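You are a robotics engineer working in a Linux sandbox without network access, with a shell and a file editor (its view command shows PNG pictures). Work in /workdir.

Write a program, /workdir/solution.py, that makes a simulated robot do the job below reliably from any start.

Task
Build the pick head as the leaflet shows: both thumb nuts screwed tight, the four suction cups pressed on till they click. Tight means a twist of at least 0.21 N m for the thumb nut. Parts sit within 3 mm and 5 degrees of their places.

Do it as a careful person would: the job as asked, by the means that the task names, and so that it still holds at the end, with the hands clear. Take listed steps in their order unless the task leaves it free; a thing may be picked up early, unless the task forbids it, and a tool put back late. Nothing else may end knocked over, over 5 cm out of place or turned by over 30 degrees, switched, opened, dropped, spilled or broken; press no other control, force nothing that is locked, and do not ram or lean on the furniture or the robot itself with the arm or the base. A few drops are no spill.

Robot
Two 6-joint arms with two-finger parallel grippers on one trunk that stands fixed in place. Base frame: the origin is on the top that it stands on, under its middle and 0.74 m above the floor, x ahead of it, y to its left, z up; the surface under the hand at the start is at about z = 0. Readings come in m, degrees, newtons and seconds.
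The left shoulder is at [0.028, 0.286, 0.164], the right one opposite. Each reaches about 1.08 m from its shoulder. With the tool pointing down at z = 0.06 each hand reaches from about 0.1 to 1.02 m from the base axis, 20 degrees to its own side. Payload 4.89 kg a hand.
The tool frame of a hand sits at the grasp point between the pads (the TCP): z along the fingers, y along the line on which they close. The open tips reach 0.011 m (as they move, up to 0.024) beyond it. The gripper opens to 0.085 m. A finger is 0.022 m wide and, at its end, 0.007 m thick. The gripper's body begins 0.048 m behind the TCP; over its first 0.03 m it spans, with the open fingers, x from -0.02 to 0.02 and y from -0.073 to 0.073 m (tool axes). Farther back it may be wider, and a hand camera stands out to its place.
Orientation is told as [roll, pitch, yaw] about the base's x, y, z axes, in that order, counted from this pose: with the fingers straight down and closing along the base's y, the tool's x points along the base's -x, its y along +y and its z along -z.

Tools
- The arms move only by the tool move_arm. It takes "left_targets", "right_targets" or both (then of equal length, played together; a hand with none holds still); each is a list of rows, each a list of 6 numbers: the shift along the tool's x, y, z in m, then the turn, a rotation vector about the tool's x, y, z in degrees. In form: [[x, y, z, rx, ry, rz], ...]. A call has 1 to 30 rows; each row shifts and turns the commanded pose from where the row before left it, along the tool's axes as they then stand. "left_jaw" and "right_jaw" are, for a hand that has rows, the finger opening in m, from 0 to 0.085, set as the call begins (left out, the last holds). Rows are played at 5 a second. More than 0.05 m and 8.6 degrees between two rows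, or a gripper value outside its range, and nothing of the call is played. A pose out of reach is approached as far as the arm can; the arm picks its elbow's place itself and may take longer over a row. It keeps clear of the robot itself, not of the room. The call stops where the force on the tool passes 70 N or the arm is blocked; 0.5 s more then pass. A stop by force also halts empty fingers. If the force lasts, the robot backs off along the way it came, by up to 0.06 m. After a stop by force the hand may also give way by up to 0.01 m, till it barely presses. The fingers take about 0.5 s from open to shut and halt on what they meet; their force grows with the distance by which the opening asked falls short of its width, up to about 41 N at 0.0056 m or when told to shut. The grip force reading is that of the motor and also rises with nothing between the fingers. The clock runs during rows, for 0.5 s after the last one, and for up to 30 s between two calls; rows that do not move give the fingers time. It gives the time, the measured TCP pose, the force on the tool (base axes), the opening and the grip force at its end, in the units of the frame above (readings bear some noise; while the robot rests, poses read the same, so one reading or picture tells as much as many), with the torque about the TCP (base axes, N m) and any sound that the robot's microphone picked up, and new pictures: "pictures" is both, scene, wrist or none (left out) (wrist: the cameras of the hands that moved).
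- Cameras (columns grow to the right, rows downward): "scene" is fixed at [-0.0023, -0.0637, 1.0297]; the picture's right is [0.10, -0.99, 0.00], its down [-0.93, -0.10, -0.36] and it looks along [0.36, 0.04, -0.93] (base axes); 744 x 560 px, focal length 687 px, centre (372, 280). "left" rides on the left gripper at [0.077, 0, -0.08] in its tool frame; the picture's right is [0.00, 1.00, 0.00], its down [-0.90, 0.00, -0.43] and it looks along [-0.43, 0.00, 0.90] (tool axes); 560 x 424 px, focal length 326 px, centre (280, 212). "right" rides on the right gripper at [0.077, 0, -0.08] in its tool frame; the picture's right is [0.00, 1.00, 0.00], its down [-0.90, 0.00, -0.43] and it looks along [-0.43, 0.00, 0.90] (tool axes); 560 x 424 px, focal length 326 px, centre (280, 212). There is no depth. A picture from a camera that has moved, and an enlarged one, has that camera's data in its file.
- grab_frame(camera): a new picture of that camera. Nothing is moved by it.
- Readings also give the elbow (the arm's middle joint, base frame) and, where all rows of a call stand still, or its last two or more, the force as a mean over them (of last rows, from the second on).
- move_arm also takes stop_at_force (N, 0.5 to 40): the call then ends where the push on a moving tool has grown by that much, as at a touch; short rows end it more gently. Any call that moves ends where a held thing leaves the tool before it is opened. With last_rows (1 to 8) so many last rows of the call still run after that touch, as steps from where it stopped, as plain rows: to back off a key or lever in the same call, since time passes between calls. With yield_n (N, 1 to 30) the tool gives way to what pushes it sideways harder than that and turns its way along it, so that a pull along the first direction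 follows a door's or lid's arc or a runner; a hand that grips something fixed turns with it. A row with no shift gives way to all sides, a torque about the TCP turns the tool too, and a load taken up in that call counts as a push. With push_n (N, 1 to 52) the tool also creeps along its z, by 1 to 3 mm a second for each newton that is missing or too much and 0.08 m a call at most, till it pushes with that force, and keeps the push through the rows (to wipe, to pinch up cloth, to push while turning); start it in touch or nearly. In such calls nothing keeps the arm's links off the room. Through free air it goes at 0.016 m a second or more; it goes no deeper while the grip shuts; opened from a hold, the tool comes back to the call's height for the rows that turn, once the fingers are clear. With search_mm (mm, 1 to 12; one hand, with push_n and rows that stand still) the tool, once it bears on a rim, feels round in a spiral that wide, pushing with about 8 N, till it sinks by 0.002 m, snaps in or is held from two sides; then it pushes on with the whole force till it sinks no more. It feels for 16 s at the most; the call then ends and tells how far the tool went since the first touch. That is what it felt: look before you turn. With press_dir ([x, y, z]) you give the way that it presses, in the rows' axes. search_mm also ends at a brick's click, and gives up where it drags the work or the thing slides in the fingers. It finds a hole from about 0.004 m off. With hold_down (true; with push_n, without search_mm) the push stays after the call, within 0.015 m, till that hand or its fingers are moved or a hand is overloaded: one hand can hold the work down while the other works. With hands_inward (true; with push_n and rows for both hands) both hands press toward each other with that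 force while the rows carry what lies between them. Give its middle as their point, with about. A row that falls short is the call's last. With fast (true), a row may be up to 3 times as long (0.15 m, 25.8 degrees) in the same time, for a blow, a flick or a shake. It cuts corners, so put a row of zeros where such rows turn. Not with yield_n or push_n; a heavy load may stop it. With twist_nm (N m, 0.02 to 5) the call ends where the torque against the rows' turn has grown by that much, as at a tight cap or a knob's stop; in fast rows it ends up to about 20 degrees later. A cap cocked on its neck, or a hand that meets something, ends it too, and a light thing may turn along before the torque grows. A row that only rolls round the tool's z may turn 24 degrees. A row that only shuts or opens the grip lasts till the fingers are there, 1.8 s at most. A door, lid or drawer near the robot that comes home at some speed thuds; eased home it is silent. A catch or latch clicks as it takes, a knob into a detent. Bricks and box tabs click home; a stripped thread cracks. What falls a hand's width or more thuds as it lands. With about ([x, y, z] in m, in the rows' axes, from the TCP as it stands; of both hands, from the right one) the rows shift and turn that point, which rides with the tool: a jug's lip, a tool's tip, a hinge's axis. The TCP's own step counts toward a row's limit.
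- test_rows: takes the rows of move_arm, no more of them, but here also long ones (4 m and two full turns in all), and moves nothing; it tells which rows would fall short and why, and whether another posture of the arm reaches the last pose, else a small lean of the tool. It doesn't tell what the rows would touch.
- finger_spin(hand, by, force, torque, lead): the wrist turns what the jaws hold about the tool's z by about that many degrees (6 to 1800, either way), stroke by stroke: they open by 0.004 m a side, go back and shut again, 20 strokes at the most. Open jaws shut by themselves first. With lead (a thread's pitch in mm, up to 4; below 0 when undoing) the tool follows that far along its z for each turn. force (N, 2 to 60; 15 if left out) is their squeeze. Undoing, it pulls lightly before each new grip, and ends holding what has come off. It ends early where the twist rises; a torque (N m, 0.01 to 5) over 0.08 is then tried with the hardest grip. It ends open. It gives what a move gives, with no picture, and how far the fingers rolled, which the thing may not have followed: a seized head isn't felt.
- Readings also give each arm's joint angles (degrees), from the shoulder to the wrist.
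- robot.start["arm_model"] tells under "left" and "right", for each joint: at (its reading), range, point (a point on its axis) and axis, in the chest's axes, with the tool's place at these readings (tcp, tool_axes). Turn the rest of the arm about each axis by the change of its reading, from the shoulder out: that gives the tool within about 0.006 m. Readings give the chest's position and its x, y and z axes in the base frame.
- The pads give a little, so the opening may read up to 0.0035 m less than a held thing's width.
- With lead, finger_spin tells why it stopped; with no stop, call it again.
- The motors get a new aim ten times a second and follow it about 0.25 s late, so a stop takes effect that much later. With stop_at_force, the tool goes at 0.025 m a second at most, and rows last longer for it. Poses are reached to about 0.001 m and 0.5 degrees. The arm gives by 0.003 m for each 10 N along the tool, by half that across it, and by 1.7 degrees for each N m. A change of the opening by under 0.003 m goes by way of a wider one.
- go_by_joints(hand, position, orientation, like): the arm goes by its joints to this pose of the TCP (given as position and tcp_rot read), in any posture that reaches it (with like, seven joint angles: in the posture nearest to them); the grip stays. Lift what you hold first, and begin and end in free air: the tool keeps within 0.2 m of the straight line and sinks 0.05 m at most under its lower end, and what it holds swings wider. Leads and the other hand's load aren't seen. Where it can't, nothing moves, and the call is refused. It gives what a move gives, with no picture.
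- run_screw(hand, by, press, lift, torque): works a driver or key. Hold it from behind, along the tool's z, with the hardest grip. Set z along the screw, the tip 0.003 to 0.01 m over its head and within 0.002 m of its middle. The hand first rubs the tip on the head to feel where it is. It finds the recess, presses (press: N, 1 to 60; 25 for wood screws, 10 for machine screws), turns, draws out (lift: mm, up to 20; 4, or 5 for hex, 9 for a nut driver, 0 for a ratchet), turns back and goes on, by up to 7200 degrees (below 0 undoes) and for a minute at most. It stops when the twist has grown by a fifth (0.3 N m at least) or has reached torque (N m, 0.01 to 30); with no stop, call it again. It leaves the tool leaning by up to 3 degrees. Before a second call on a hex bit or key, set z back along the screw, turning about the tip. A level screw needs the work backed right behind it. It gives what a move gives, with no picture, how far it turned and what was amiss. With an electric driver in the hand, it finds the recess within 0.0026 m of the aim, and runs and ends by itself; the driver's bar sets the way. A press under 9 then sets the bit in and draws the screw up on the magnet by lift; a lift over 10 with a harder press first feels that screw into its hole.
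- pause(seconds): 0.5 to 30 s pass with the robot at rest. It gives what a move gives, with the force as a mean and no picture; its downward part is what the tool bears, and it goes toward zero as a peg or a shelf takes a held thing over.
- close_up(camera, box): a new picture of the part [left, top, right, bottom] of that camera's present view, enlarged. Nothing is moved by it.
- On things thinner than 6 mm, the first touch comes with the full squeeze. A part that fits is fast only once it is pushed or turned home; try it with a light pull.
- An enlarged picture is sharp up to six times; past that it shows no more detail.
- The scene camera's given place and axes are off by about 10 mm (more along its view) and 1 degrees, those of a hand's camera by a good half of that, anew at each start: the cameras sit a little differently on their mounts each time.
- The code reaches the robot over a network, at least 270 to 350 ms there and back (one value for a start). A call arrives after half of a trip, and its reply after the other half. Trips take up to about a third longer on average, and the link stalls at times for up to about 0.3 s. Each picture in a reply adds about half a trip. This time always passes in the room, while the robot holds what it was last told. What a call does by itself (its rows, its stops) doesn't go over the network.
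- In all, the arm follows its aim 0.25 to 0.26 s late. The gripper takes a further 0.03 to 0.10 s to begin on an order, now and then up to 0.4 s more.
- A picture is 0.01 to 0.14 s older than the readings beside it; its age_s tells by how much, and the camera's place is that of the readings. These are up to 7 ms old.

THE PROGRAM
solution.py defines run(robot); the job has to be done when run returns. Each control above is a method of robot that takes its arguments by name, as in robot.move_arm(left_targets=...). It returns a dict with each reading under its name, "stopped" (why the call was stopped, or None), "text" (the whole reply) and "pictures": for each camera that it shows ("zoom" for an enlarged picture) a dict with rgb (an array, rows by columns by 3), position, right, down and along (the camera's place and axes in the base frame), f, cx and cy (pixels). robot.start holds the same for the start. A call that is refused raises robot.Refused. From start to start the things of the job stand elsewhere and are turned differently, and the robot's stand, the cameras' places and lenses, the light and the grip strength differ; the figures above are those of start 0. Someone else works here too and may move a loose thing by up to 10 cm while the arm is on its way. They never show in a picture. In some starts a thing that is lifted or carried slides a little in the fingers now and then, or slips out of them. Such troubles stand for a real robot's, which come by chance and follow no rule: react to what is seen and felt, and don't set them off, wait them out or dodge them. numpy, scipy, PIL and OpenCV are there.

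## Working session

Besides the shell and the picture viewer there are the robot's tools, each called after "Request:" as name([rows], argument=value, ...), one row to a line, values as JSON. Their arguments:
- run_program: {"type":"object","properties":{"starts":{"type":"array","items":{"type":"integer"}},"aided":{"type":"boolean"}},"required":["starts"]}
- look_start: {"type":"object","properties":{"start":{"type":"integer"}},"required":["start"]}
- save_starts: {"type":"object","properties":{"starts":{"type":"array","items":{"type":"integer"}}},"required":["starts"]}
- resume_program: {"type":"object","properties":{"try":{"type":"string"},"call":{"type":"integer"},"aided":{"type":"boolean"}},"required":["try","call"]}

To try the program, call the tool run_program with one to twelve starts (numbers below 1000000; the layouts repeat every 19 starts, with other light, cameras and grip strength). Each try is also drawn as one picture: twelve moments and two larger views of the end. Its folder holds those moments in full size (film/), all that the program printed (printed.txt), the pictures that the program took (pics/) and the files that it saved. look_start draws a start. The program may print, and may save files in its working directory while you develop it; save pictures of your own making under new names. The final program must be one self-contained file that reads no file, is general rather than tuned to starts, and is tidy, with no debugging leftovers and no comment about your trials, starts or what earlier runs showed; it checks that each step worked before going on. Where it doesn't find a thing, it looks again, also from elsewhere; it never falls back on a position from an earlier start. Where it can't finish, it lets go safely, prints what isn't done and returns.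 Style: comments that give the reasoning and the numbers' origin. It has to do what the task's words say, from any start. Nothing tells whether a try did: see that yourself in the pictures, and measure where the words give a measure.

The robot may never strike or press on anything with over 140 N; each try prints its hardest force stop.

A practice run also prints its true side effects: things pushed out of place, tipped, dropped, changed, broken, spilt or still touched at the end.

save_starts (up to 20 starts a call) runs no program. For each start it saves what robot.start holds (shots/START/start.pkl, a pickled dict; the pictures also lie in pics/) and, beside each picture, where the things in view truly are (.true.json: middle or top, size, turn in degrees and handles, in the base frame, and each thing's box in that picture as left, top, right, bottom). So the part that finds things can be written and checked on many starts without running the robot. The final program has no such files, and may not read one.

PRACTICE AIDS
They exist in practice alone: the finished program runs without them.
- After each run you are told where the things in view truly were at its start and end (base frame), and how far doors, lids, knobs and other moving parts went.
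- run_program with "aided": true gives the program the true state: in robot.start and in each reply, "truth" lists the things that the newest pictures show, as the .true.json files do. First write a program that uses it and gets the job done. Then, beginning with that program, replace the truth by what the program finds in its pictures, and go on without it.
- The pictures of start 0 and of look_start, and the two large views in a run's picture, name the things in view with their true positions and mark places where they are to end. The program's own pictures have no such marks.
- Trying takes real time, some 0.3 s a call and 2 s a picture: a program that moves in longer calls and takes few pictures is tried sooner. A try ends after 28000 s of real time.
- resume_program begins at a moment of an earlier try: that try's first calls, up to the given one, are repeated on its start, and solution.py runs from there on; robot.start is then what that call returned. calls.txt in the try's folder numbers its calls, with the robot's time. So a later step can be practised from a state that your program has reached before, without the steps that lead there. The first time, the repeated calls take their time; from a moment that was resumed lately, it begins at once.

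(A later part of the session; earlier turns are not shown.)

```bash
cd /workdir && wc -l src/*.py && cat src/10_base.py src/20_shapes.py src/30_arm.py
```

```text
  125 src/10_base.py
  164 src/20_shapes.py
  153 src/30_arm.py
  313 src/40_view.py
  124 src/50_bench.py
  263 src/60_hand.py
  250 src/70_survey.py
  134 src/80_plan.py
  262 src/90_job.py
 1788 total
"""Builds the four-nozzle pick head in the leaflet's order.

Four guide bushes go into the body's bores, four stems into the bushes, the
keeper plate over stems and studs, two thumb nuts onto the studs (screwed
tight) and four suction cups onto the stems (pressed till they click).

Everything is found with the two hand cameras, by matching the edges of shape
models. The cameras are first calibrated on the body. Each part is looked at
just before it is gripped, measured in the fingers before it is fitted, and
looked at again afterwards. Lengths are in metres, except in the shape tables
(millimetres); a pose is a 4 x 4 matrix in the base frame.
"""
import contextlib
import functools
import itertools
import math
import re
from dataclasses import dataclass, replace

import cv2
import numpy as np
from scipy import fft, linalg, ndimage
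from scipy.spatial.transform import Rotation

MM = 0.001
X, Y, UP = np.eye(3)


class Setback(Exception):
    """One attempt went wrong; looking again and retrying may help."""


class OutOfReach(Setback):
    """An arm can't get where it was meant to."""


class GiveUp(Exception):
    """The job can't be carried on."""


# ------------------------------------------------------------------ geometry

def first(pair):
    return pair[0]


def unit(v):
    return v / np.maximum(np.linalg.norm(v, axis=-1, keepdims=True), 1e-12)


def frame(rotation=np.eye(3), place=(0, 0, 0)):
    pose = np.eye(4)
    pose[:3, :3], pose[:3, 3] = rotation, place
    return pose


def turn(axis, degrees):
    return Rotation.from_rotvec(unit(np.asarray(axis, float)) * math.radians(degrees)).as_matrix()


def rotvec(rotation):
    return Rotation.from_matrix(rotation).as_rotvec()


def align(a, b):
    """The smallest rotation that takes direction a to direction b."""
    normal = np.cross(a, b)
    return turn(normal if normal.any() else np.cross(a, (0.6, 0.8, 0)), angle(a, b))


def angle(a, b):
    return math.degrees(math.acos(np.clip(unit(a) @ unit(b), -1, 1)))


def shifted(pose, shift):
    moved = pose.copy()
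    moved[..., :3, 3] += shift
    return moved


def nudged(pose, step):
    """The pose moved by step = (shift, rotation vector about its own origin)."""
    return frame(Rotation.from_rotvec(step[3:]).as_matrix() @ pose[:3, :3], pose[:3, 3] + step[:3])


def difference(pose, reference):
    """The step that nudges the reference onto the pose."""
    return np.r_[pose[:3, 3] - reference[:3, 3], rotvec(pose[:3, :3] @ reference[:3, :3].T)]


def carry(pose, points):
    """Points given in a frame (or a stack of frames), in the frame's parent."""
    return np.asarray(points) @ np.swapaxes(pose[..., :3, :3], -1, -2) + (
        pose[:3, 3] if pose.ndim == 2 else pose[..., None, :3, 3])


def chain(a, b, radius, count):
    """Spheres (x, y, z, radius) from a to b; the ends may be stacks of points."""
    share = np.linspace(0, 1, count)[:, None]
    centres = np.asarray(a, float)[..., None, :] * (1 - share) + np.asarray(b, float)[..., None, :] * share
    return np.concatenate([centres, np.full(centres.shape[:-1] + (1,), radius)], -1)


def carry_spheres(pose, spheres):
    centres = carry(pose, spheres[:, :3])
    return np.concatenate([centres, np.broadcast_to(spheres[:, 3:], centres.shape[:-1] + (1,))], -1)


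def sphere_gap(a, b):
    """Smallest gap between two (stacks of) sets of spheres."""
    squares = ((a[..., :, None, :3] ** 2).sum(-1) + (b[..., None, :, :3] ** 2).sum(-1)
               - 2 * a[..., :3] @ np.swapaxes(b[..., :3], -1, -2))
    return (np.sqrt(abs(squares)) - a[..., :, None, 3] - b[..., None, :, 3]).min((-1, -2))


def grid(*axes):
    return np.array(list(itertools.product(*axes)), float)


def span(reach, step):
    """Values from -reach to reach, with 0 among them."""
    count = int(round(reach / step))
    return np.arange(-count, count + 1) * step


# -------------------------------------------------------------------- shapes
# Sizes were measured in enlarged pictures. A shape's origin is under its middle.
# An edge is a row of marks: each a point and a second one a little way along the edge.

def ring(radius, z, x=0.0, spacing=1.5):
    count = max(4, round(2 * math.pi * radius / spacing))
    at = np.linspace(0, 2 * math.pi, count, endpoint=False)[:, None] + [0, 0.02]
    return np.stack([x + radius * np.cos(at), radius * np.sin(at), z + 0 * at], -1) * MM


def line(a, b, spacing=1.5):
    count = max(1, round(math.dist(a, b) / spacing))
    share = ((np.arange(count)[:, None] + [0.45, 0.55]) / count)[..., None]
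    return (np.multiply(a, 1 - share) + np.multiply(b, share)) * MM


def rectangle(length, width, z):
    corners = [(x * length / 2, y * width / 2, z) for x, y in ((1, 1), (-1, 1), (-1, -1), (1, -1))]
    return np.vstack([line(corners[i - 1], corners[i], 5) for i in range(4)])


def box(length, width, bottom, top, x=0):
    return x, 0, length / 2, width / 2, 0, bottom, top


def cylinder(radius, bottom, top, x=0, y=0):
    return x, y, 0, 0, radius, bottom, top


class Shape:
    """A union of boxes and cylinders, with the edges that show from above."""

    def __init__(self, name, solids, edges=()):
        self.name, self.solids, self.marks = name, np.array(solids) * MM, np.vstack(edges) if edges else None
        x, y, half_length, half_width, radius, _, top = self.solids.T
        self.height, self.deck = top.max(), top[0]  # other things may stand on the first solid
        self.girth = (np.hypot(abs(x) + half_length, abs(y) + half_width) + radius).max()
        self.radius = math.hypot(self.girth, self.height / 2)
        # Coarse spheres round the shape, for when it is carried.
        breadth = (half_width + radius).max()
        end = np.array([half_length.max(), 0, max(self.height / 2 - breadth / 2, 0)])
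        self.spheres = chain(UP * self.height / 2 - end, UP * self.height / 2 + end, 1.15 * breadth, 11)

    def edges(self, eye):
        return self.marks

    def distance(self, points):
        x, y, half_length, half_width, radius, bottom, top = self.solids.T[..., None].astype(np.float32)
        px, py, pz = points.reshape(-1, 3).T.astype(np.float32, order="C")

        def outside(a, b):
            return np.sqrt(np.maximum(a, 0) ** 2 + np.maximum(b, 0) ** 2) + np.minimum(np.maximum(a, b), 0)

        sideways = outside(abs(px - x) - half_length, abs(py - y) - half_width) - radius
        return outside(sideways, np.maximum(bottom - pz, pz - top)).min(0).reshape(points.shape[:-1])

    def corners(self, margin=0.0):
        """For each solid, points that span it."""
        at = np.radians(np.arange(15, 360, 30))
        x, y, half_length, half_width, radius, bottom, top = self.solids.T[..., None]
        px = x + np.sign(np.cos(at)) * half_length + (radius + margin) * np.cos(at)
        py = y + np.sign(np.sin(at)) * half_width + (radius + margin) * np.sin(at)
        return np.concatenate([np.stack([px, py, z + 0 * px], -1) for z in (bottom, top)], 1)


class Turned(Shape):
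    """A part made by turning a profile (z, radius) about z; rings are further circular edges."""

    def __init__(self, name, profile, rings):
        steps = [(z0, z1, max(r0, r1)) for (z0, r0), (z1, r1) in itertools.pairwise(profile) if z1 > z0]
        super().__init__(name, [cylinder(r, z0, z1) for z0, z1, r in steps])
        self.profile = np.array(profile, float)
        self.shoulder = self.profile[self.profile[:, 1].argmax(), 0] * MM  # where it hangs when sunk in a hole
        self.rings = np.vstack([ring(r, z) for z, r in [*profile, *rings]])

    def edges(self, eye):
        """The edges hardly change with the eye's place, so they are kept per 3 degrees and 25 % of range."""
        toward = eye - UP * self.height / 2
        seen = self._edges_from(round(angle(toward, UP) / 3) * 3, round(math.log(np.linalg.norm(toward), 1.25)))
        return seen @ turn(UP, math.degrees(math.atan2(eye[1], eye[0]))).T

    @functools.cache
    def _edges_from(self, zenith, log_range):
        eye = (turn(Y, zenith) @ UP * 1.25 ** log_range + UP * self.height / 2) / MM
        marks = [self.rings]
        for (z0, r0), (z1, r1) in itertools.pairwise(self.profile):
            # Each conical stretch has two outlines, where the sight lines graze it.
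            cos = (r0 + (r1 - r0) * (eye[2] - z0) / (z1 - z0)) / max(eye[0], 1e-6) if z1 > z0 else 2
            if abs(cos) < 1:
                for sin in (math.sqrt(1 - cos ** 2), -math.sqrt(1 - cos ** 2)):
                    marks.append(line((r0 * cos, r0 * sin, z0), (r1 * cos, r1 * sin, z1)))
        marks = np.vstack(marks)
        start = marks[:, :1] / MM
        rays = start + unit(eye - start) * np.geomspace(0.5, 60, 40)[:, None]
        inside = np.hypot(rays[..., 0], rays[..., 1]) + 0.1 < np.interp(rays[..., 2], *self.profile.T, 0, 0)
        return marks[~inside.any(1)].astype(np.float32)


BORES, STUDS = (-54, -18, 18, 54), (-100, 100)  # along the body
BODY = Shape("body",
             [box(230, 50, 0, 36), box(230, 78, 0, 6), box(120, 78, 0, 26),  # block, foot, air fittings
              *(cylinder(r, 36, top, x) for x in STUDS for r, top in ((9, 49), (4, 71)))],
             [rectangle(230, 50, 36), *(ring(7, 36, x, 3) for x in BORES), *(ring(9, 49, x, 3) for x in STUDS),
              *(line((-115, y, 6), (115, y, 6), 6) for y in (-39, 39))])
RACK = Shape("nozzle rack", [box(172, 96, 0, 32)], [rectangle(172, 96, 32)])
BOARD = Shape("peg board",  # its pegs may be along either side
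              [box(172, 96, 0, 10), *(cylinder(2, 10, 16, x, y) for x in (-63, -21, 21, 63) for y in (-26, 26))],
              [rectangle(172, 96, 10)])
REST = Shape("plate rest", [box(164, 12, 0, 14), box(12, 50, 0, 14, -76), box(12, 50, 0, 14, 76)])
PLATE = Shape("keeper plate", [box(230, 30, 0, 8)],
              [rectangle(230, 30, 8), *(ring(6.5, 8, x, 3) for x in BORES), *(ring(4.5, 8, x, 3) for x in STUDS)])
BUSH = Turned("guide bush", [(0, 5.75), (1.5, 6.95), (18, 6.95), (18, 10.95), (26.9, 10.8)],
              [(27, 5.25), (26, 4.2), (0, 4.2)])
STEM = Turned("nozzle stem", [(0, 2.9), (1.3, 3.95), (25, 3.95), (25, 8.95), (28, 8.95), (28, 5.95), (51.6, 5.75),
                              (51.6, 2.35), (57.2, 2.35), (58.5, 1.6)], [(58.5, 0.8)])
NUT = Turned("thumb nut", [(0, 8.5), (4, 8.5), (4, 13.8), (14, 13.8)], [(14, 4.4), (0, 4.4)])
CUP = Turned("suction cup", [(0, 7.7), (8.6, 7.9), (10.3, 6.5), (12, 8.4), (14, 6.5), (17.8, 9.1)],
             [(14.6, 1), (0, 2.7)])


@dataclass(eq=False)
class Thing:
    shape: Shape
    pose: np.ndarray

    @property
    def middle(self):
        return self.pose[:3, 3] + self.axis * (self.shape.height / 2)

    @property
    def axis(self):
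        return self.pose[:3, 2]

    def local(self, points):
        return (points - self.pose[:3, 3]) @ self.pose[:3, :3]

    def distance(self, points):
        return self.shape.distance(self.local(points))

    def corners(self, margin=0.0):
        return carry(self.pose, self.shape.corners(margin))

    def flipped(self):
        return Thing(self.shape, self.pose @ frame(turn(X, 180), UP * self.shape.height))


@dataclass(frozen=True)
class Step:
    """One picture of the leaflet. Its heights are those of the part's bottom above the bench."""
    shape: Shape
    places: tuple  # along the body, in mm
    entry: float  # where the part first meets what it goes into or onto
    home: float  # where it comes to rest
    short: float  # let go this much higher it spares the fingertips and slides the rest; a cup is pushed past
    band: tuple  # the stretch of the part's own height that is gripped
    width: float  # the part's width there


STEPS = (Step(BUSH, BORES, entry=0.036, home=0.018, short=0.008, band=(0.018, 0.027), width=0.022),
         Step(STEM, BORES, entry=0.045, home=0.020, short=0.004, band=(0.028, 0.052), width=0.012),
         Step(PLATE, (0,), entry=0.0785, home=0.049, short=0.0, band=(0.0, 0.008), width=0.030),
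         Step(NUT, STUDS, entry=0.071, home=0.064, short=0.0, band=(0.004, 0.014), width=0.0276),
         Step(CUP, BORES, entry=0.0785, home=0.072, short=-0.002, band=(0.0, 0.018), width=0.018))
STEP_OF = {step.shape: step for step in STEPS}
# ------------------------------------------------------------ the robot's shape

FINGERS_DOWN = np.diag([-1.0, 1.0, -1.0])  # the tool's axes when its angles read zero
# The hand camera's nominal place; its axes are the picture's right, down and along.
CAMERA = frame(turn(Y, -25.5) @ turn(UP, 90), (0.077, 0, -0.08))
WIDE_OPEN = 0.085
PAD_HALF_WIDTH = 0.011
FINGER = Shape("finger", [box(23, 14, -50, 0.5)])  # its end, a little oversize, from the tip backward


def tool_axes(roll, pitch, yaw):
    return Rotation.from_euler("xyz", [roll, pitch, yaw], degrees=True).as_matrix() @ FINGERS_DOWN


def tip_reach(jaw):
    """How far the tips lie beyond the TCP: they swing on 57 mm links, 11 mm out when open."""
    return math.sqrt(0.05715 ** 2 - (jaw / 2 - 0.0049) ** 2) - 0.0323


def palm_spheres(jaw):
    """The gripper without its fingers' ends, in the tool frame; after the data sheet and side views of it."""
    tip, half = tip_reach(jaw), jaw / 2
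    parts = [chain((0, 0, -0.065), (0, 0, -0.085), 0.024, 2),
             chain((0, 0, -0.115), (0, 0, -0.145), 0.040, 2),
             chain((0.05, 0, -0.120), (0.083, 0, -0.105), 0.024, 2),  # camera on its stalk
             chain((-0.042, 0, -0.100), (-0.042, 0, -0.115), 0.021, 2)]  # connector box
    for side in (-1, 1):
        knuckle = (0, side * (0.047 + jaw / 10), -0.072)
        parts += [chain((0, side * (half + 0.010), tip - 0.050), knuckle, 0.015, 5),
                  chain((0, side * (half + 0.004), tip - 0.058), (0, side * 0.015, -0.066), 0.020, 3),
                  chain(knuckle, (0, side * 0.025, -0.088), 0.018, 3)]
    return np.vstack(parts)


@functools.cache
def hand_spheres(jaw):
    """The whole gripper, coarsely, for free travel."""
    tip, middle = tip_reach(jaw), jaw / 2 + 0.006
    return np.vstack([palm_spheres(jaw),
                      *(chain((0, y, tip - 0.008), (0, y, tip - 0.04), 0.013, 4) for y in (-middle, middle))])


def jaw_for(width, margin):
    """The opening with which to come down over a part that may be off by the margin."""
    return width + 2 * (margin + 0.002)


@functools.cache
def grip_spheres(width, margin):
    """The room that the gripper needs to shut on a part, widened by a margin; the fingers as exact points."""
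    tip, wide, outer = tip_reach(width), PAD_HALF_WIDTH + margin, jaw_for(width, margin) / 2 + margin
    pads = grid(np.linspace(-wide, wide, 7), np.outer([-1, 1], [width / 2 + 0.002, outer + 0.007]).flat,
                tip - np.array([0, 4, 9, 15, 22, 30, 38]) * MM)
    backs = grid(np.linspace(-wide + 0.002, wide - 0.002, 5), [-outer - 0.0135, outer + 0.0135],
                 tip - np.array([7, 12, 18, 26, 34, 42]) * MM)
    points = np.vstack([pads, backs])
    return np.vstack([palm_spheres(jaw_for(width, margin)) + [0, 0, 0, margin], np.c_[points, np.zeros(len(points))]])


# The robot's own mast between the arms: foot, bracket and pole.
MAST = np.vstack([chain((0, 0, 0.01), (0, 0, 0.05), 0.05, 2),
                  chain((-0.04, 0, 0.115), (0.035, 0, 0.115), 0.032, 3),
                  chain((0, 0, 0.14), (0, 0, 0.86), 0.02, 25)])


class Linkage:
    """Kinematics of one arm, elbow up. The left arm is the right one's mirror image."""

    # Link lengths, as the distances between the axes in robot.start["arm_model"].
    UPPER, FORE, ASIDE, WRIST, HAND = 0.425, 0.392, 0.134, 0.100, 0.242

    def __init__(self, name, start):
        model = start["arm_model"][name]
        self.side = 1 if name == "right" else -1
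        self.base = np.add(model["point"][0], start["chest position"])
        limits = np.radians(np.delete(model["range"], 2, axis=0))  # the third entry is no joint
        self.limits = limits + np.radians([1.0, -1.0])

    def _plane(self, swing):
        cos, sin, zero = np.cos(swing), np.sin(swing), np.zeros_like(swing)
        return np.stack([cos, self.side * sin, zero], -1), np.stack([-sin, self.side * cos, zero], -1)

    def _skeleton(self, q):
        out, across = self._plane(q[..., 0])
        lift, bend, tip, sway = (q[..., i, None] for i in range(1, 5))
        elbow = self.base + self.UPPER * (np.sin(lift) * out + np.cos(lift) * UP)
        wrist = elbow + self.FORE * (np.sin(lift + bend) * out + np.cos(lift + bend) * UP)
        lean = lift + bend - tip
        link = np.cos(lean) * out - np.sin(lean) * UP
        z = np.cos(sway) * across - np.sin(sway) * (np.sin(lean) * out + np.cos(lean) * UP)
        return across, elbow, wrist, link, z

    def forward(self, q):
        across, _, wrist, link, z = self._skeleton(q)
        x = -np.cos(q[..., 5:]) * link - self.side * np.sin(q[..., 5:]) * np.cross(z, link)
        place = wrist + self.ASIDE * across + self.WRIST * link + self.HAND * z
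        pose = np.zeros(q.shape[:-1] + (4, 4))
        pose[..., :3, :], pose[..., 3, 3] = np.stack([x, np.cross(z, x), z, place], -1), 1
        return pose

    def inverse(self, pose):
        """Joint angles for (a stack of) tool poses, and whether the arm can take them."""
        x, z = pose[..., :3, 0], pose[..., :3, 2]
        centre = pose[..., :3, 3] - self.HAND * z - self.base
        radius = np.hypot(centre[..., 0], centre[..., 1])
        swing = (np.arctan2(self.side * centre[..., 1], centre[..., 0])
                 - np.arcsin(self.ASIDE / np.maximum(radius, self.ASIDE)))
        out, across = self._plane(swing)
        sway = np.arccos(np.clip((z * across).sum(-1), -1, 1))
        lean = np.arctan2(-(z * out).sum(-1), -z[..., 2])
        link = np.cos(lean)[..., None] * out - np.sin(lean)[..., None] * UP
        wrist = centre - self.WRIST * link
        ahead, above = (wrist * out).sum(-1), wrist[..., 2]
        cos_bend = (ahead ** 2 + above ** 2 - self.UPPER ** 2 - self.FORE ** 2) / (2 * self.UPPER * self.FORE)
        bend = np.arccos(np.clip(cos_bend, -1, 1))
        lift = np.arctan2(ahead, above) - np.arctan2(self.FORE * np.sin(bend),
                                                     self.UPPER + self.FORE * np.cos(bend))
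        roll = self.side * np.arctan2(-(x * np.cross(z, link)).sum(-1), -(x * link).sum(-1))
        q = np.stack([swing, lift, bend, lift + bend - lean, sway, roll], -1)
        # The last three terms keep clear of the singular postures of shoulder, elbow and wrist.
        able = (((q > self.limits[:, 0]) & (q < self.limits[:, 1])).all(-1)
                & (radius > self.ASIDE + 0.015) & (cos_bend < 0.97) & (np.sin(sway) > 0.3))
        return q, able

    def spheres(self, q):
        """The links as spheres: (pedestal to elbow, forearm, wrist)."""
        across, elbow, wrist, link, z = self._skeleton(q)
        base = np.broadcast_to(self.base, across.shape)
        corner = wrist + self.ASIDE * across
        centre = corner + self.WRIST * link
        root = [chain(base - 0.15 * UP, base - 0.12 * UP, 0.072, 2),
                chain(base - 0.08 * UP, base + 0.01 * UP, 0.062, 3),
                chain(base + 0.04 * across, base + 0.15 * across, 0.062, 4),
                chain(base + 0.138 * across, elbow + 0.138 * across, 0.055, 12),
                chain(elbow + 0.02 * across, elbow + 0.15 * across, 0.06, 4)]
        hand = [chain(wrist - 0.005 * across, corner, 0.042, 5),
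                chain(corner - 0.015 * link, centre, 0.042, 4),
                chain(centre - 0.02 * z, centre + 0.08 * z, 0.042, 4)]
        return (np.concatenate(root, -2), chain(elbow + 0.007 * across, wrist + 0.007 * across, 0.043, 12),
                np.concatenate(hand, -2))

    def all_spheres(self, q, jaw):
        return np.concatenate([*self.spheres(q), carry_spheres(self.forward(q), hand_spheres(jaw))], -2)

    def own_gap(self, q, jaw):
        """How far the moving links stay from this arm's other links and from the mast."""
        root, fore, wrist = self.spheres(q)
        gripper = carry_spheres(self.forward(q), hand_spheres(jaw))
        hand = np.concatenate([wrist, gripper], -2)
        return np.min([sphere_gap(hand, root), sphere_gap(gripper, fore),
                       sphere_gap(np.concatenate([root, fore, hand], -2), MAST)], axis=0)
```

```bash
cd /workdir && cat src/40_view.py
```

```text
# ------------------------------------------------------------------ pictures

def sample(image, pixels, outside=0):
    """The image's values at the nearest pixels."""
    column, row = np.moveaxis(np.rint(pixels).astype(int), -1, 0)
    within = (column >= 0) & (column < image.shape[1]) & (row >= 0) & (row < image.shape[0])
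    return np.where(within, image[row * within, column * within], outside)


def edge_field(rgb):
    """Edges as complex numbers: the phase is twice the direction across the edge, so light-to-dark
    and dark-to-light are alike; the size nears 1 once the contrast is well above the grain,
    whose energy is 1 to 2."""
    image = rgb.astype(np.float32)
    dx, dy = (cv2.Sobel(image, -1, *order, scale=1 / 8) for order in ((1, 0), (0, 1)))
    xx, yy, xy = (cv2.transform(a * b, np.ones((1, 3))) for a, b in ((dx, dx), (dy, dy), (dx, dy)))
    return (xx - yy + 2j * xy) / (xx + yy + 8)


def blurred(image, sigma):
    if np.iscomplexobj(image):
        return blurred(image.real, sigma) + 1j * blurred(image.imag, sigma)
    return cv2.GaussianBlur(image, (0, 0), sigma)


def disc(width):
    return cv2.getStructuringElement(cv2.MORPH_ELLIPSE, (width, width))


def edge_phase(pixels):
    """What edge_field holds, conjugated, on an edge through these pairs of pixels."""
    along = unit(pixels[..., 1, :] - pixels[..., 0, :])
    return -(along[..., 0] - 1j * along[..., 1]) ** 2


@dataclass(eq=False)
class View:
    """A hand camera's picture. Its place follows from the tool's pose and the hand's calibration."""
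    hand: "Hand"
    tool: np.ndarray
    rgb: np.ndarray
    focal: float
    centre: np.ndarray
    robot: np.ndarray  # the robot's spheres when the picture was taken

    @property
    def camera(self):
        return self.tool @ self.hand.mount

    @property
    def eye(self):
        return self.camera[:3, 3]

    def project(self, points):
        camera = self.camera
        seen = (points - camera[:3, 3]) @ camera[:3, :3]
        return seen[..., :2] * (self.focal / np.maximum(seen[..., 2:], 0.01)) + self.centre

    def grain(self, point):
        """The size of a pixel at that point."""
        return (point - self.eye) @ self.camera[:3, 2] / self.focal

    def clear(self):
        """The pixels that the robot doesn't cover, with room for an uncalibrated camera."""
        height, width = self.rgb.shape[:2]
        column, row = np.meshgrid(np.linspace(0, width, 70), np.linspace(0, height, 53))
        rays = unit(np.dstack([column - self.centre[0], row - self.centre[1], self.focal + 0 * row]))
        centres = (self.robot[:, :3] - self.eye) @ self.camera[:3, :3]
        # The arm's joints have square rims beyond their spheres, and are as blue as the bench.
        radii = self.robot[:, 3] + np.where((self.robot[:, 3] > 0.041) & (self.robot[:, 2] > 0.12), 0.02, 0.005)
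        tangent = (centres ** 2).sum(1) - radii ** 2
        covered = (rays @ centres[tangent > 0].T > np.sqrt(tangent[tangent > 0])).any(-1)
        return cv2.resize(covered.astype(np.float32), (width, height)) < 0.3

    def shows(self, points):
        return sample(self.clear, self.project(points), False)

    def tint(self):
        """Log of blue over red, less the bench's own. Shadows and exposure cancel in this ratio."""
        return blueness(self.rgb) - self.hand.bench_tint

    def around(self, point, radius, grain):
        """The cut-out round a point, shrunk where its pixels are finer than the grain."""
        size = np.array(self.rgb.shape[1::-1])
        middle, reach = self.project(point), radius / self.grain(point)
        low = np.clip(middle - reach, 0, size - 16).astype(int)
        high = np.clip(middle + reach, low + 16, size).astype(int)
        scale = min(1.0, self.grain(point) / grain)
        rgb, clear = (cv2.resize(image[low[1]:high[1], low[0]:high[0]], None, fx=scale, fy=scale,
                                 interpolation=cv2.INTER_AREA) for image in (self.rgb, self.clear.view(np.uint8)))
        cut = replace(self, rgb=rgb, focal=self.focal * scale, centre=(self.centre - low + 0.5) * scale - 0.5)
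        cut.clear = clear > 0
        return cut

    def cover(self, things, margin, decks=False):
        """For each pixel, the height of the thing (or just its deck) that it shows; NaN where it shows none."""
        image = np.full(self.rgb.shape[:2], np.nan, np.float32)
        solids = [solid[len(solid) // 2 * decks:] for thing in things
                  for solid in thing.corners(margin)[:1 if decks else None]]
        for solid in sorted(solids, key=lambda corners: corners[:, 2].max()):
            if self.grain(solid).min() > 0:
                outline = cv2.convexHull(np.rint(self.project(solid)).astype(np.int32))
                cv2.fillConvexPoly(image, outline, float(solid[:, 2].max()))
        return image

    def marks(self, thing, others=()):
        """The thing's edge marks, in its own frame, that neither the robot nor the others hide."""
        marks = thing.shape.edges(thing.local(self.eye))
        points = carry(thing.pose, marks[:, 0])
        shown = self.shows(points)
        middle = thing.middle
        for other in others:
            if math.dist(other.middle, middle) < other.shape.radius + thing.shape.radius + 0.03:
                rays = points[:, None] + unit(self.eye - points)[:, None] * np.geomspace(0.002, 0.1, 28)[:, None]
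                shown &= other.distance(rays).min(1) > -0.2 * MM
        return marks[shown]


def blueness(rgb):
    logs = np.log(rgb[..., ::2] + np.float32(4))
    return logs[..., 1] - logs[..., 0]


# ------------------------------------------------------- fitting shapes to edges

def spread(shift, degrees, axes=np.eye(3)):
    """How firmly a fit is tied to its first pose: the inverse covariance for these deviations."""
    deviation = np.r_[np.broadcast_to(shift, 3), np.radians(np.broadcast_to(degrees, 3))] + 1e-6
    both = np.kron(np.eye(2), axes)
    return both @ np.diag(deviation ** -2.0) @ both.T


STANDING = spread((0.01, 0.01, 0), (0, 0, 10))
MOUNTING = spread(0.007, 0.7)  # the data sheet's tolerance for a hand camera
SURE, FAINT = 0.5, 0.35  # the likeness from which a shape counts as found, and as present where expected


class Match:
    """Where one picture shows a thing's edges: the strongest edge near each projected mark."""

    def __init__(self, view, thing, marks, reach):
        pixels = view.project(carry(thing.pose, marks))
        along = unit(pixels[:, 1] - pixels[:, 0])
        across = along[:, ::-1] * [1, -1]
        steps = np.arange(-reach - 1, reach + 1.1, 0.5)
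        comb = pixels[:, :1] + steps[:, None] * across[:, None]
        colours = sum(cv2.remap(view.rgb, (comb + k * along[:, None]).astype(np.float32), None, cv2.INTER_CUBIC,
                                borderMode=cv2.BORDER_REPLICATE) / 3 for k in (-1, 0, 1))
        slope = np.linalg.norm(colours[:, 2:] - colours[:, :-2], axis=2)
        before, here, after, steps = slope[:, :-2], slope[:, 1:-1], slope[:, 2:], steps[2:-2]
        merit = np.sqrt(here) * ((here >= before) & (here > after)) * np.exp(-(steps / reach) ** 2)
        best = np.arange(len(marks)), merit.argmax(1)
        before, here, after = before[best], here[best], after[best]
        offset = steps[best[1]] + np.clip((before - after) / np.minimum(before - 2 * here + after, -1e-6), -1, 1) / 4
        self.view, self.points, self.across, self.reach = view, marks[:, 0], across, reach
        self.found = pixels[:, 0] + offset[:, None] * across
        self.weight = (merit[best] > 0) * here ** 2 / (here ** 2 + 8 ** 2)  # grain gives slopes of about 3

    def equations(self, pose):
        """Each mark's miss in pixels and weight, and its change with a step of the thing and of the mount."""
        view, points = self.view, carry(pose, self.points)
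        camera, pixels = view.camera, view.project(points)
        miss = ((self.found - pixels) * self.across).sum(1)
        inward = -((pixels - view.centre) * self.across).sum(1) / view.focal
        pull = np.c_[self.across, inward] @ camera[:3, :3].T / view.grain(points)[:, None]
        by_thing = np.c_[pull, np.cross(points - pose[:3, 3], pull)]
        by_mount = -np.c_[pull @ view.tool[:3, :3], np.cross(points - camera[:3, 3], pull) @ view.tool[:3, :3]]
        return miss, self.weight, by_thing, by_mount


def solve(thing, matches, start, tie, hands=()):
    """Moves the thing, and these hands' camera mounts, to suit the matches (robust Gauss-Newton)."""
    for slack in (4, 2, 1, 1):
        normal = linalg.block_diag(tie, *[MOUNTING] * len(hands))
        wish = normal @ np.concatenate([difference(start, thing.pose), *(difference(CAMERA, h.mount) for h in hands)])
        for match in matches:
            miss, weight, by_thing, by_mount = match.equations(thing.pose)
            slopes = np.hstack([by_thing, *(by_mount * (hand is match.view.hand) for hand in hands)])
            weight = weight / (1 + (miss / (slack * match.reach / 4)) ** 2)
            normal, wish = normal + slopes.T * weight @ slopes, wish + slopes.T @ (weight * miss)
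        steps = np.linalg.solve(normal, wish).reshape(-1, 6)
        thing.pose = nudged(thing.pose, steps[0])
        for hand, step in zip(hands, steps[1:]):
            hand.mount = nudged(hand.mount, step)


def fit(thing, views, tie, others=(), grains=(1.0, 1.0, 0.5, 0.5, 0.25)):
    """A copy of the thing, drawn onto the edges in the views from coarse to fine (grains in mm a pixel)."""
    fitted = Thing(thing.shape, thing.pose)
    for grain in grains:
        cuts = [view.around(fitted.middle, 1.3 * thing.shape.radius + 0.008, grain * MM) for view in views]
        marks = [(cut, cut.marks(fitted, others)) for cut in cuts]
        matches = [Match(cut, fitted, shown, 3 if grain >= 1 else 2) for cut, shown in marks if len(shown)]
        solve(fitted, matches, thing.pose, tie)
    return fitted


def likeness(thing, views, others=()):
    """How well the views show the thing's edges: about 0 on bare bench or clutter, 1 at the very best."""
    total = count = 0
    for view in views:
        cut = view.around(thing.middle, 1.3 * thing.shape.radius, 0.35 * MM)
        pixels = cut.project(carry(thing.pose, cut.marks(thing, others)))
        total += (sample(edge_field(cut.rgb), pixels[:, 0]) * edge_phase(pixels)).real.sum()
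        count += len(pixels)
    return total / max(count, 30)


class EdgeMap:
    """Tells for every place in an edge field at once how well some marks fit there."""

    def __init__(self, field, border):
        self.size = field.shape
        self.padded = [fft.next_fast_len(length + math.ceil(border)) for length in field.shape]
        self.spectrum = fft.fft2(blurred(field.astype(np.complex64), 1.0), self.padded)

    def scores(self, pixels):
        stamp = np.zeros(self.padded, np.complex64)
        at = -np.rint(pixels[:, 0, ::-1]).astype(int) % self.padded
        np.add.at(stamp, tuple(at.T), edge_phase(pixels) / len(pixels))
        return fft.ifft2(self.spectrum * fft.fft2(stamp)).real[:self.size[0], :self.size[1]]


def find_flat(shape, views, area, floor=0.0):
    """The best place for a level shape in the area (x from, x to, y from, y to), by its top face's edges.

    The views are mapped onto that face's plane, where the edges have one size and only slide and turn.
    """
    cell, top = 0.0025, shape.marks[0, 0, 2]
    marks = shape.marks[np.isclose(shape.marks[:, 0, 2], top)]
    x, y = np.meshgrid(np.arange(*area[:2], cell), np.arange(*area[2:], cell))
    plane = np.dstack([x, y, floor + top + 0 * x])
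    field, count = 0, 0
    for view in views:
        pixels = view.project(plane).astype(np.float32)
        shown = sample(view.clear, pixels, False)
        flat = cv2.remap(view.rgb, pixels, None, cv2.INTER_LINEAR, borderMode=cv2.BORDER_REPLICATE)
        field, count = field + edge_field(flat) * shown, count + shown
    edges, options = EdgeMap(field / np.maximum(count, 1), shape.radius / cell), []
    for yaw in range(0, 180, 3):  # all these shapes look the same after half a turn
        scores = edges.scores((marks @ turn(UP, yaw).T)[..., :2] / cell)
        options.append((scores.max(), yaw, scores.argmax()))
    _, yaw, at = max(options)
    return Thing(shape, frame(turn(UP, yaw), (x.flat[at], y.flat[at], floor)))


def posed(shape, middle, rotation):
    return Thing(shape, frame(rotation, middle - rotation[:, 2] * shape.height / 2))


def shifts(reach, axes=np.eye(3)):
    """Shifts in steps of 2 mm, up to the reach along each of the axes."""
    return grid(*(span(length, 0.002) for length in reach)) @ axes.T


class Finder:
    """Searches the views for a part, within a radius of a place."""

    def __init__(self, views, place, radius, others):
        self.views, self.others = views, others
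        self.cuts = [view.around(place, radius, 1.1 * MM) for view in views]
        self.maps = [EdgeMap(edge_field(cut.rgb) * cut.clear, radius / 2 / cut.grain(place)) for cut in self.cuts]

    def slid(self, guess, moves):
        """The guess, shifted by that one of the moves which suits the edges best; with its score."""
        scores, middle = np.zeros(len(moves)), guess.middle
        for cut, edges in zip(self.cuts, self.maps):
            marks = cut.project(carry(guess.pose, guess.shape.edges(guess.local(cut.eye)))) - cut.project(middle)
            scores += sample(edges.scores(marks), cut.project(middle + moves))
        return scores.max(), Thing(guess.shape, shifted(guess.pose, moves[scores.argmax()]))

    def leaders(self, guesses, moves, count):
        """The best few of the slid guesses that differ from each other."""
        chosen = []
        for _, thing in sorted((self.slid(guess, moves) for guess in guesses), key=first, reverse=True):
            if len(chosen) < count and all(angle(thing.axis, other.axis) > 15
                                           or math.dist(thing.middle, other.middle) > 0.005 for other in chosen):
                chosen.append(thing)
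        return chosen

    def among(self, guesses, moves, tie, count=2):
        """The best fit that these guesses lead to, with its likeness."""
        fits = [fit(start, self.views, tie, self.others) for start in self.leaders(guesses, moves, count)]
        return likeliest(fits, self.views, self.others)

    def anyhow(self, shape, spots):
        """Tries every way that a turned part may rest at about these spots, from coarse to fine."""
        step, guesses = math.degrees(0.007 / shape.radius), []  # its ends move by 7 mm
        for tilt in 90 + span(90, 90 / round(90 / step)):
            depth = -(shape.corners() @ turn(Y, tilt)[2]).min() + shape.height / 2 * math.cos(math.radians(tilt))
            for yaw in np.linspace(0, 360, round(360 * math.sin(math.radians(tilt)) / step) or 1, endpoint=False):
                guesses += [posed(shape, spot + depth * UP, turn(UP, yaw) @ turn(Y, tilt)) for spot in spots]
        guesses, moves = self.leaders(guesses, shifts((0.028, 0.028, 0.006)), 14), shifts((0.004,) * 3)
        for tilt in (step / 2, step / 4):
            nods = [np.eye(3), *(turn(turn(UP, yaw) @ X, tilt) for yaw in range(0, 360, 60))]
            guesses = [self.leaders([posed(shape, guess.middle, guess.pose[:3, :3] @ nod) for nod in nods], moves, 1)[0]
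                       for guess in guesses]
        return self.among(guesses, moves, spread(0.005, 8), 6)


def likeliest(things, views, others):
    return max(((likeness(thing, views, others), thing) for thing in things), key=first)


def confirm(thing, views, others):
    """Tells whether the views show a resting thing about where it is thought to be; if so, corrects its pose."""
    fitted = fit(thing, views, STANDING, others)
    # Less proof is needed for a thing being just where it was than for its having moved.
    if likeness(fitted, views, others) < (FAINT if math.dist(fitted.middle, thing.middle) < 0.0015 else SURE):
        return False
    thing.pose = fitted.pose
    return True
```

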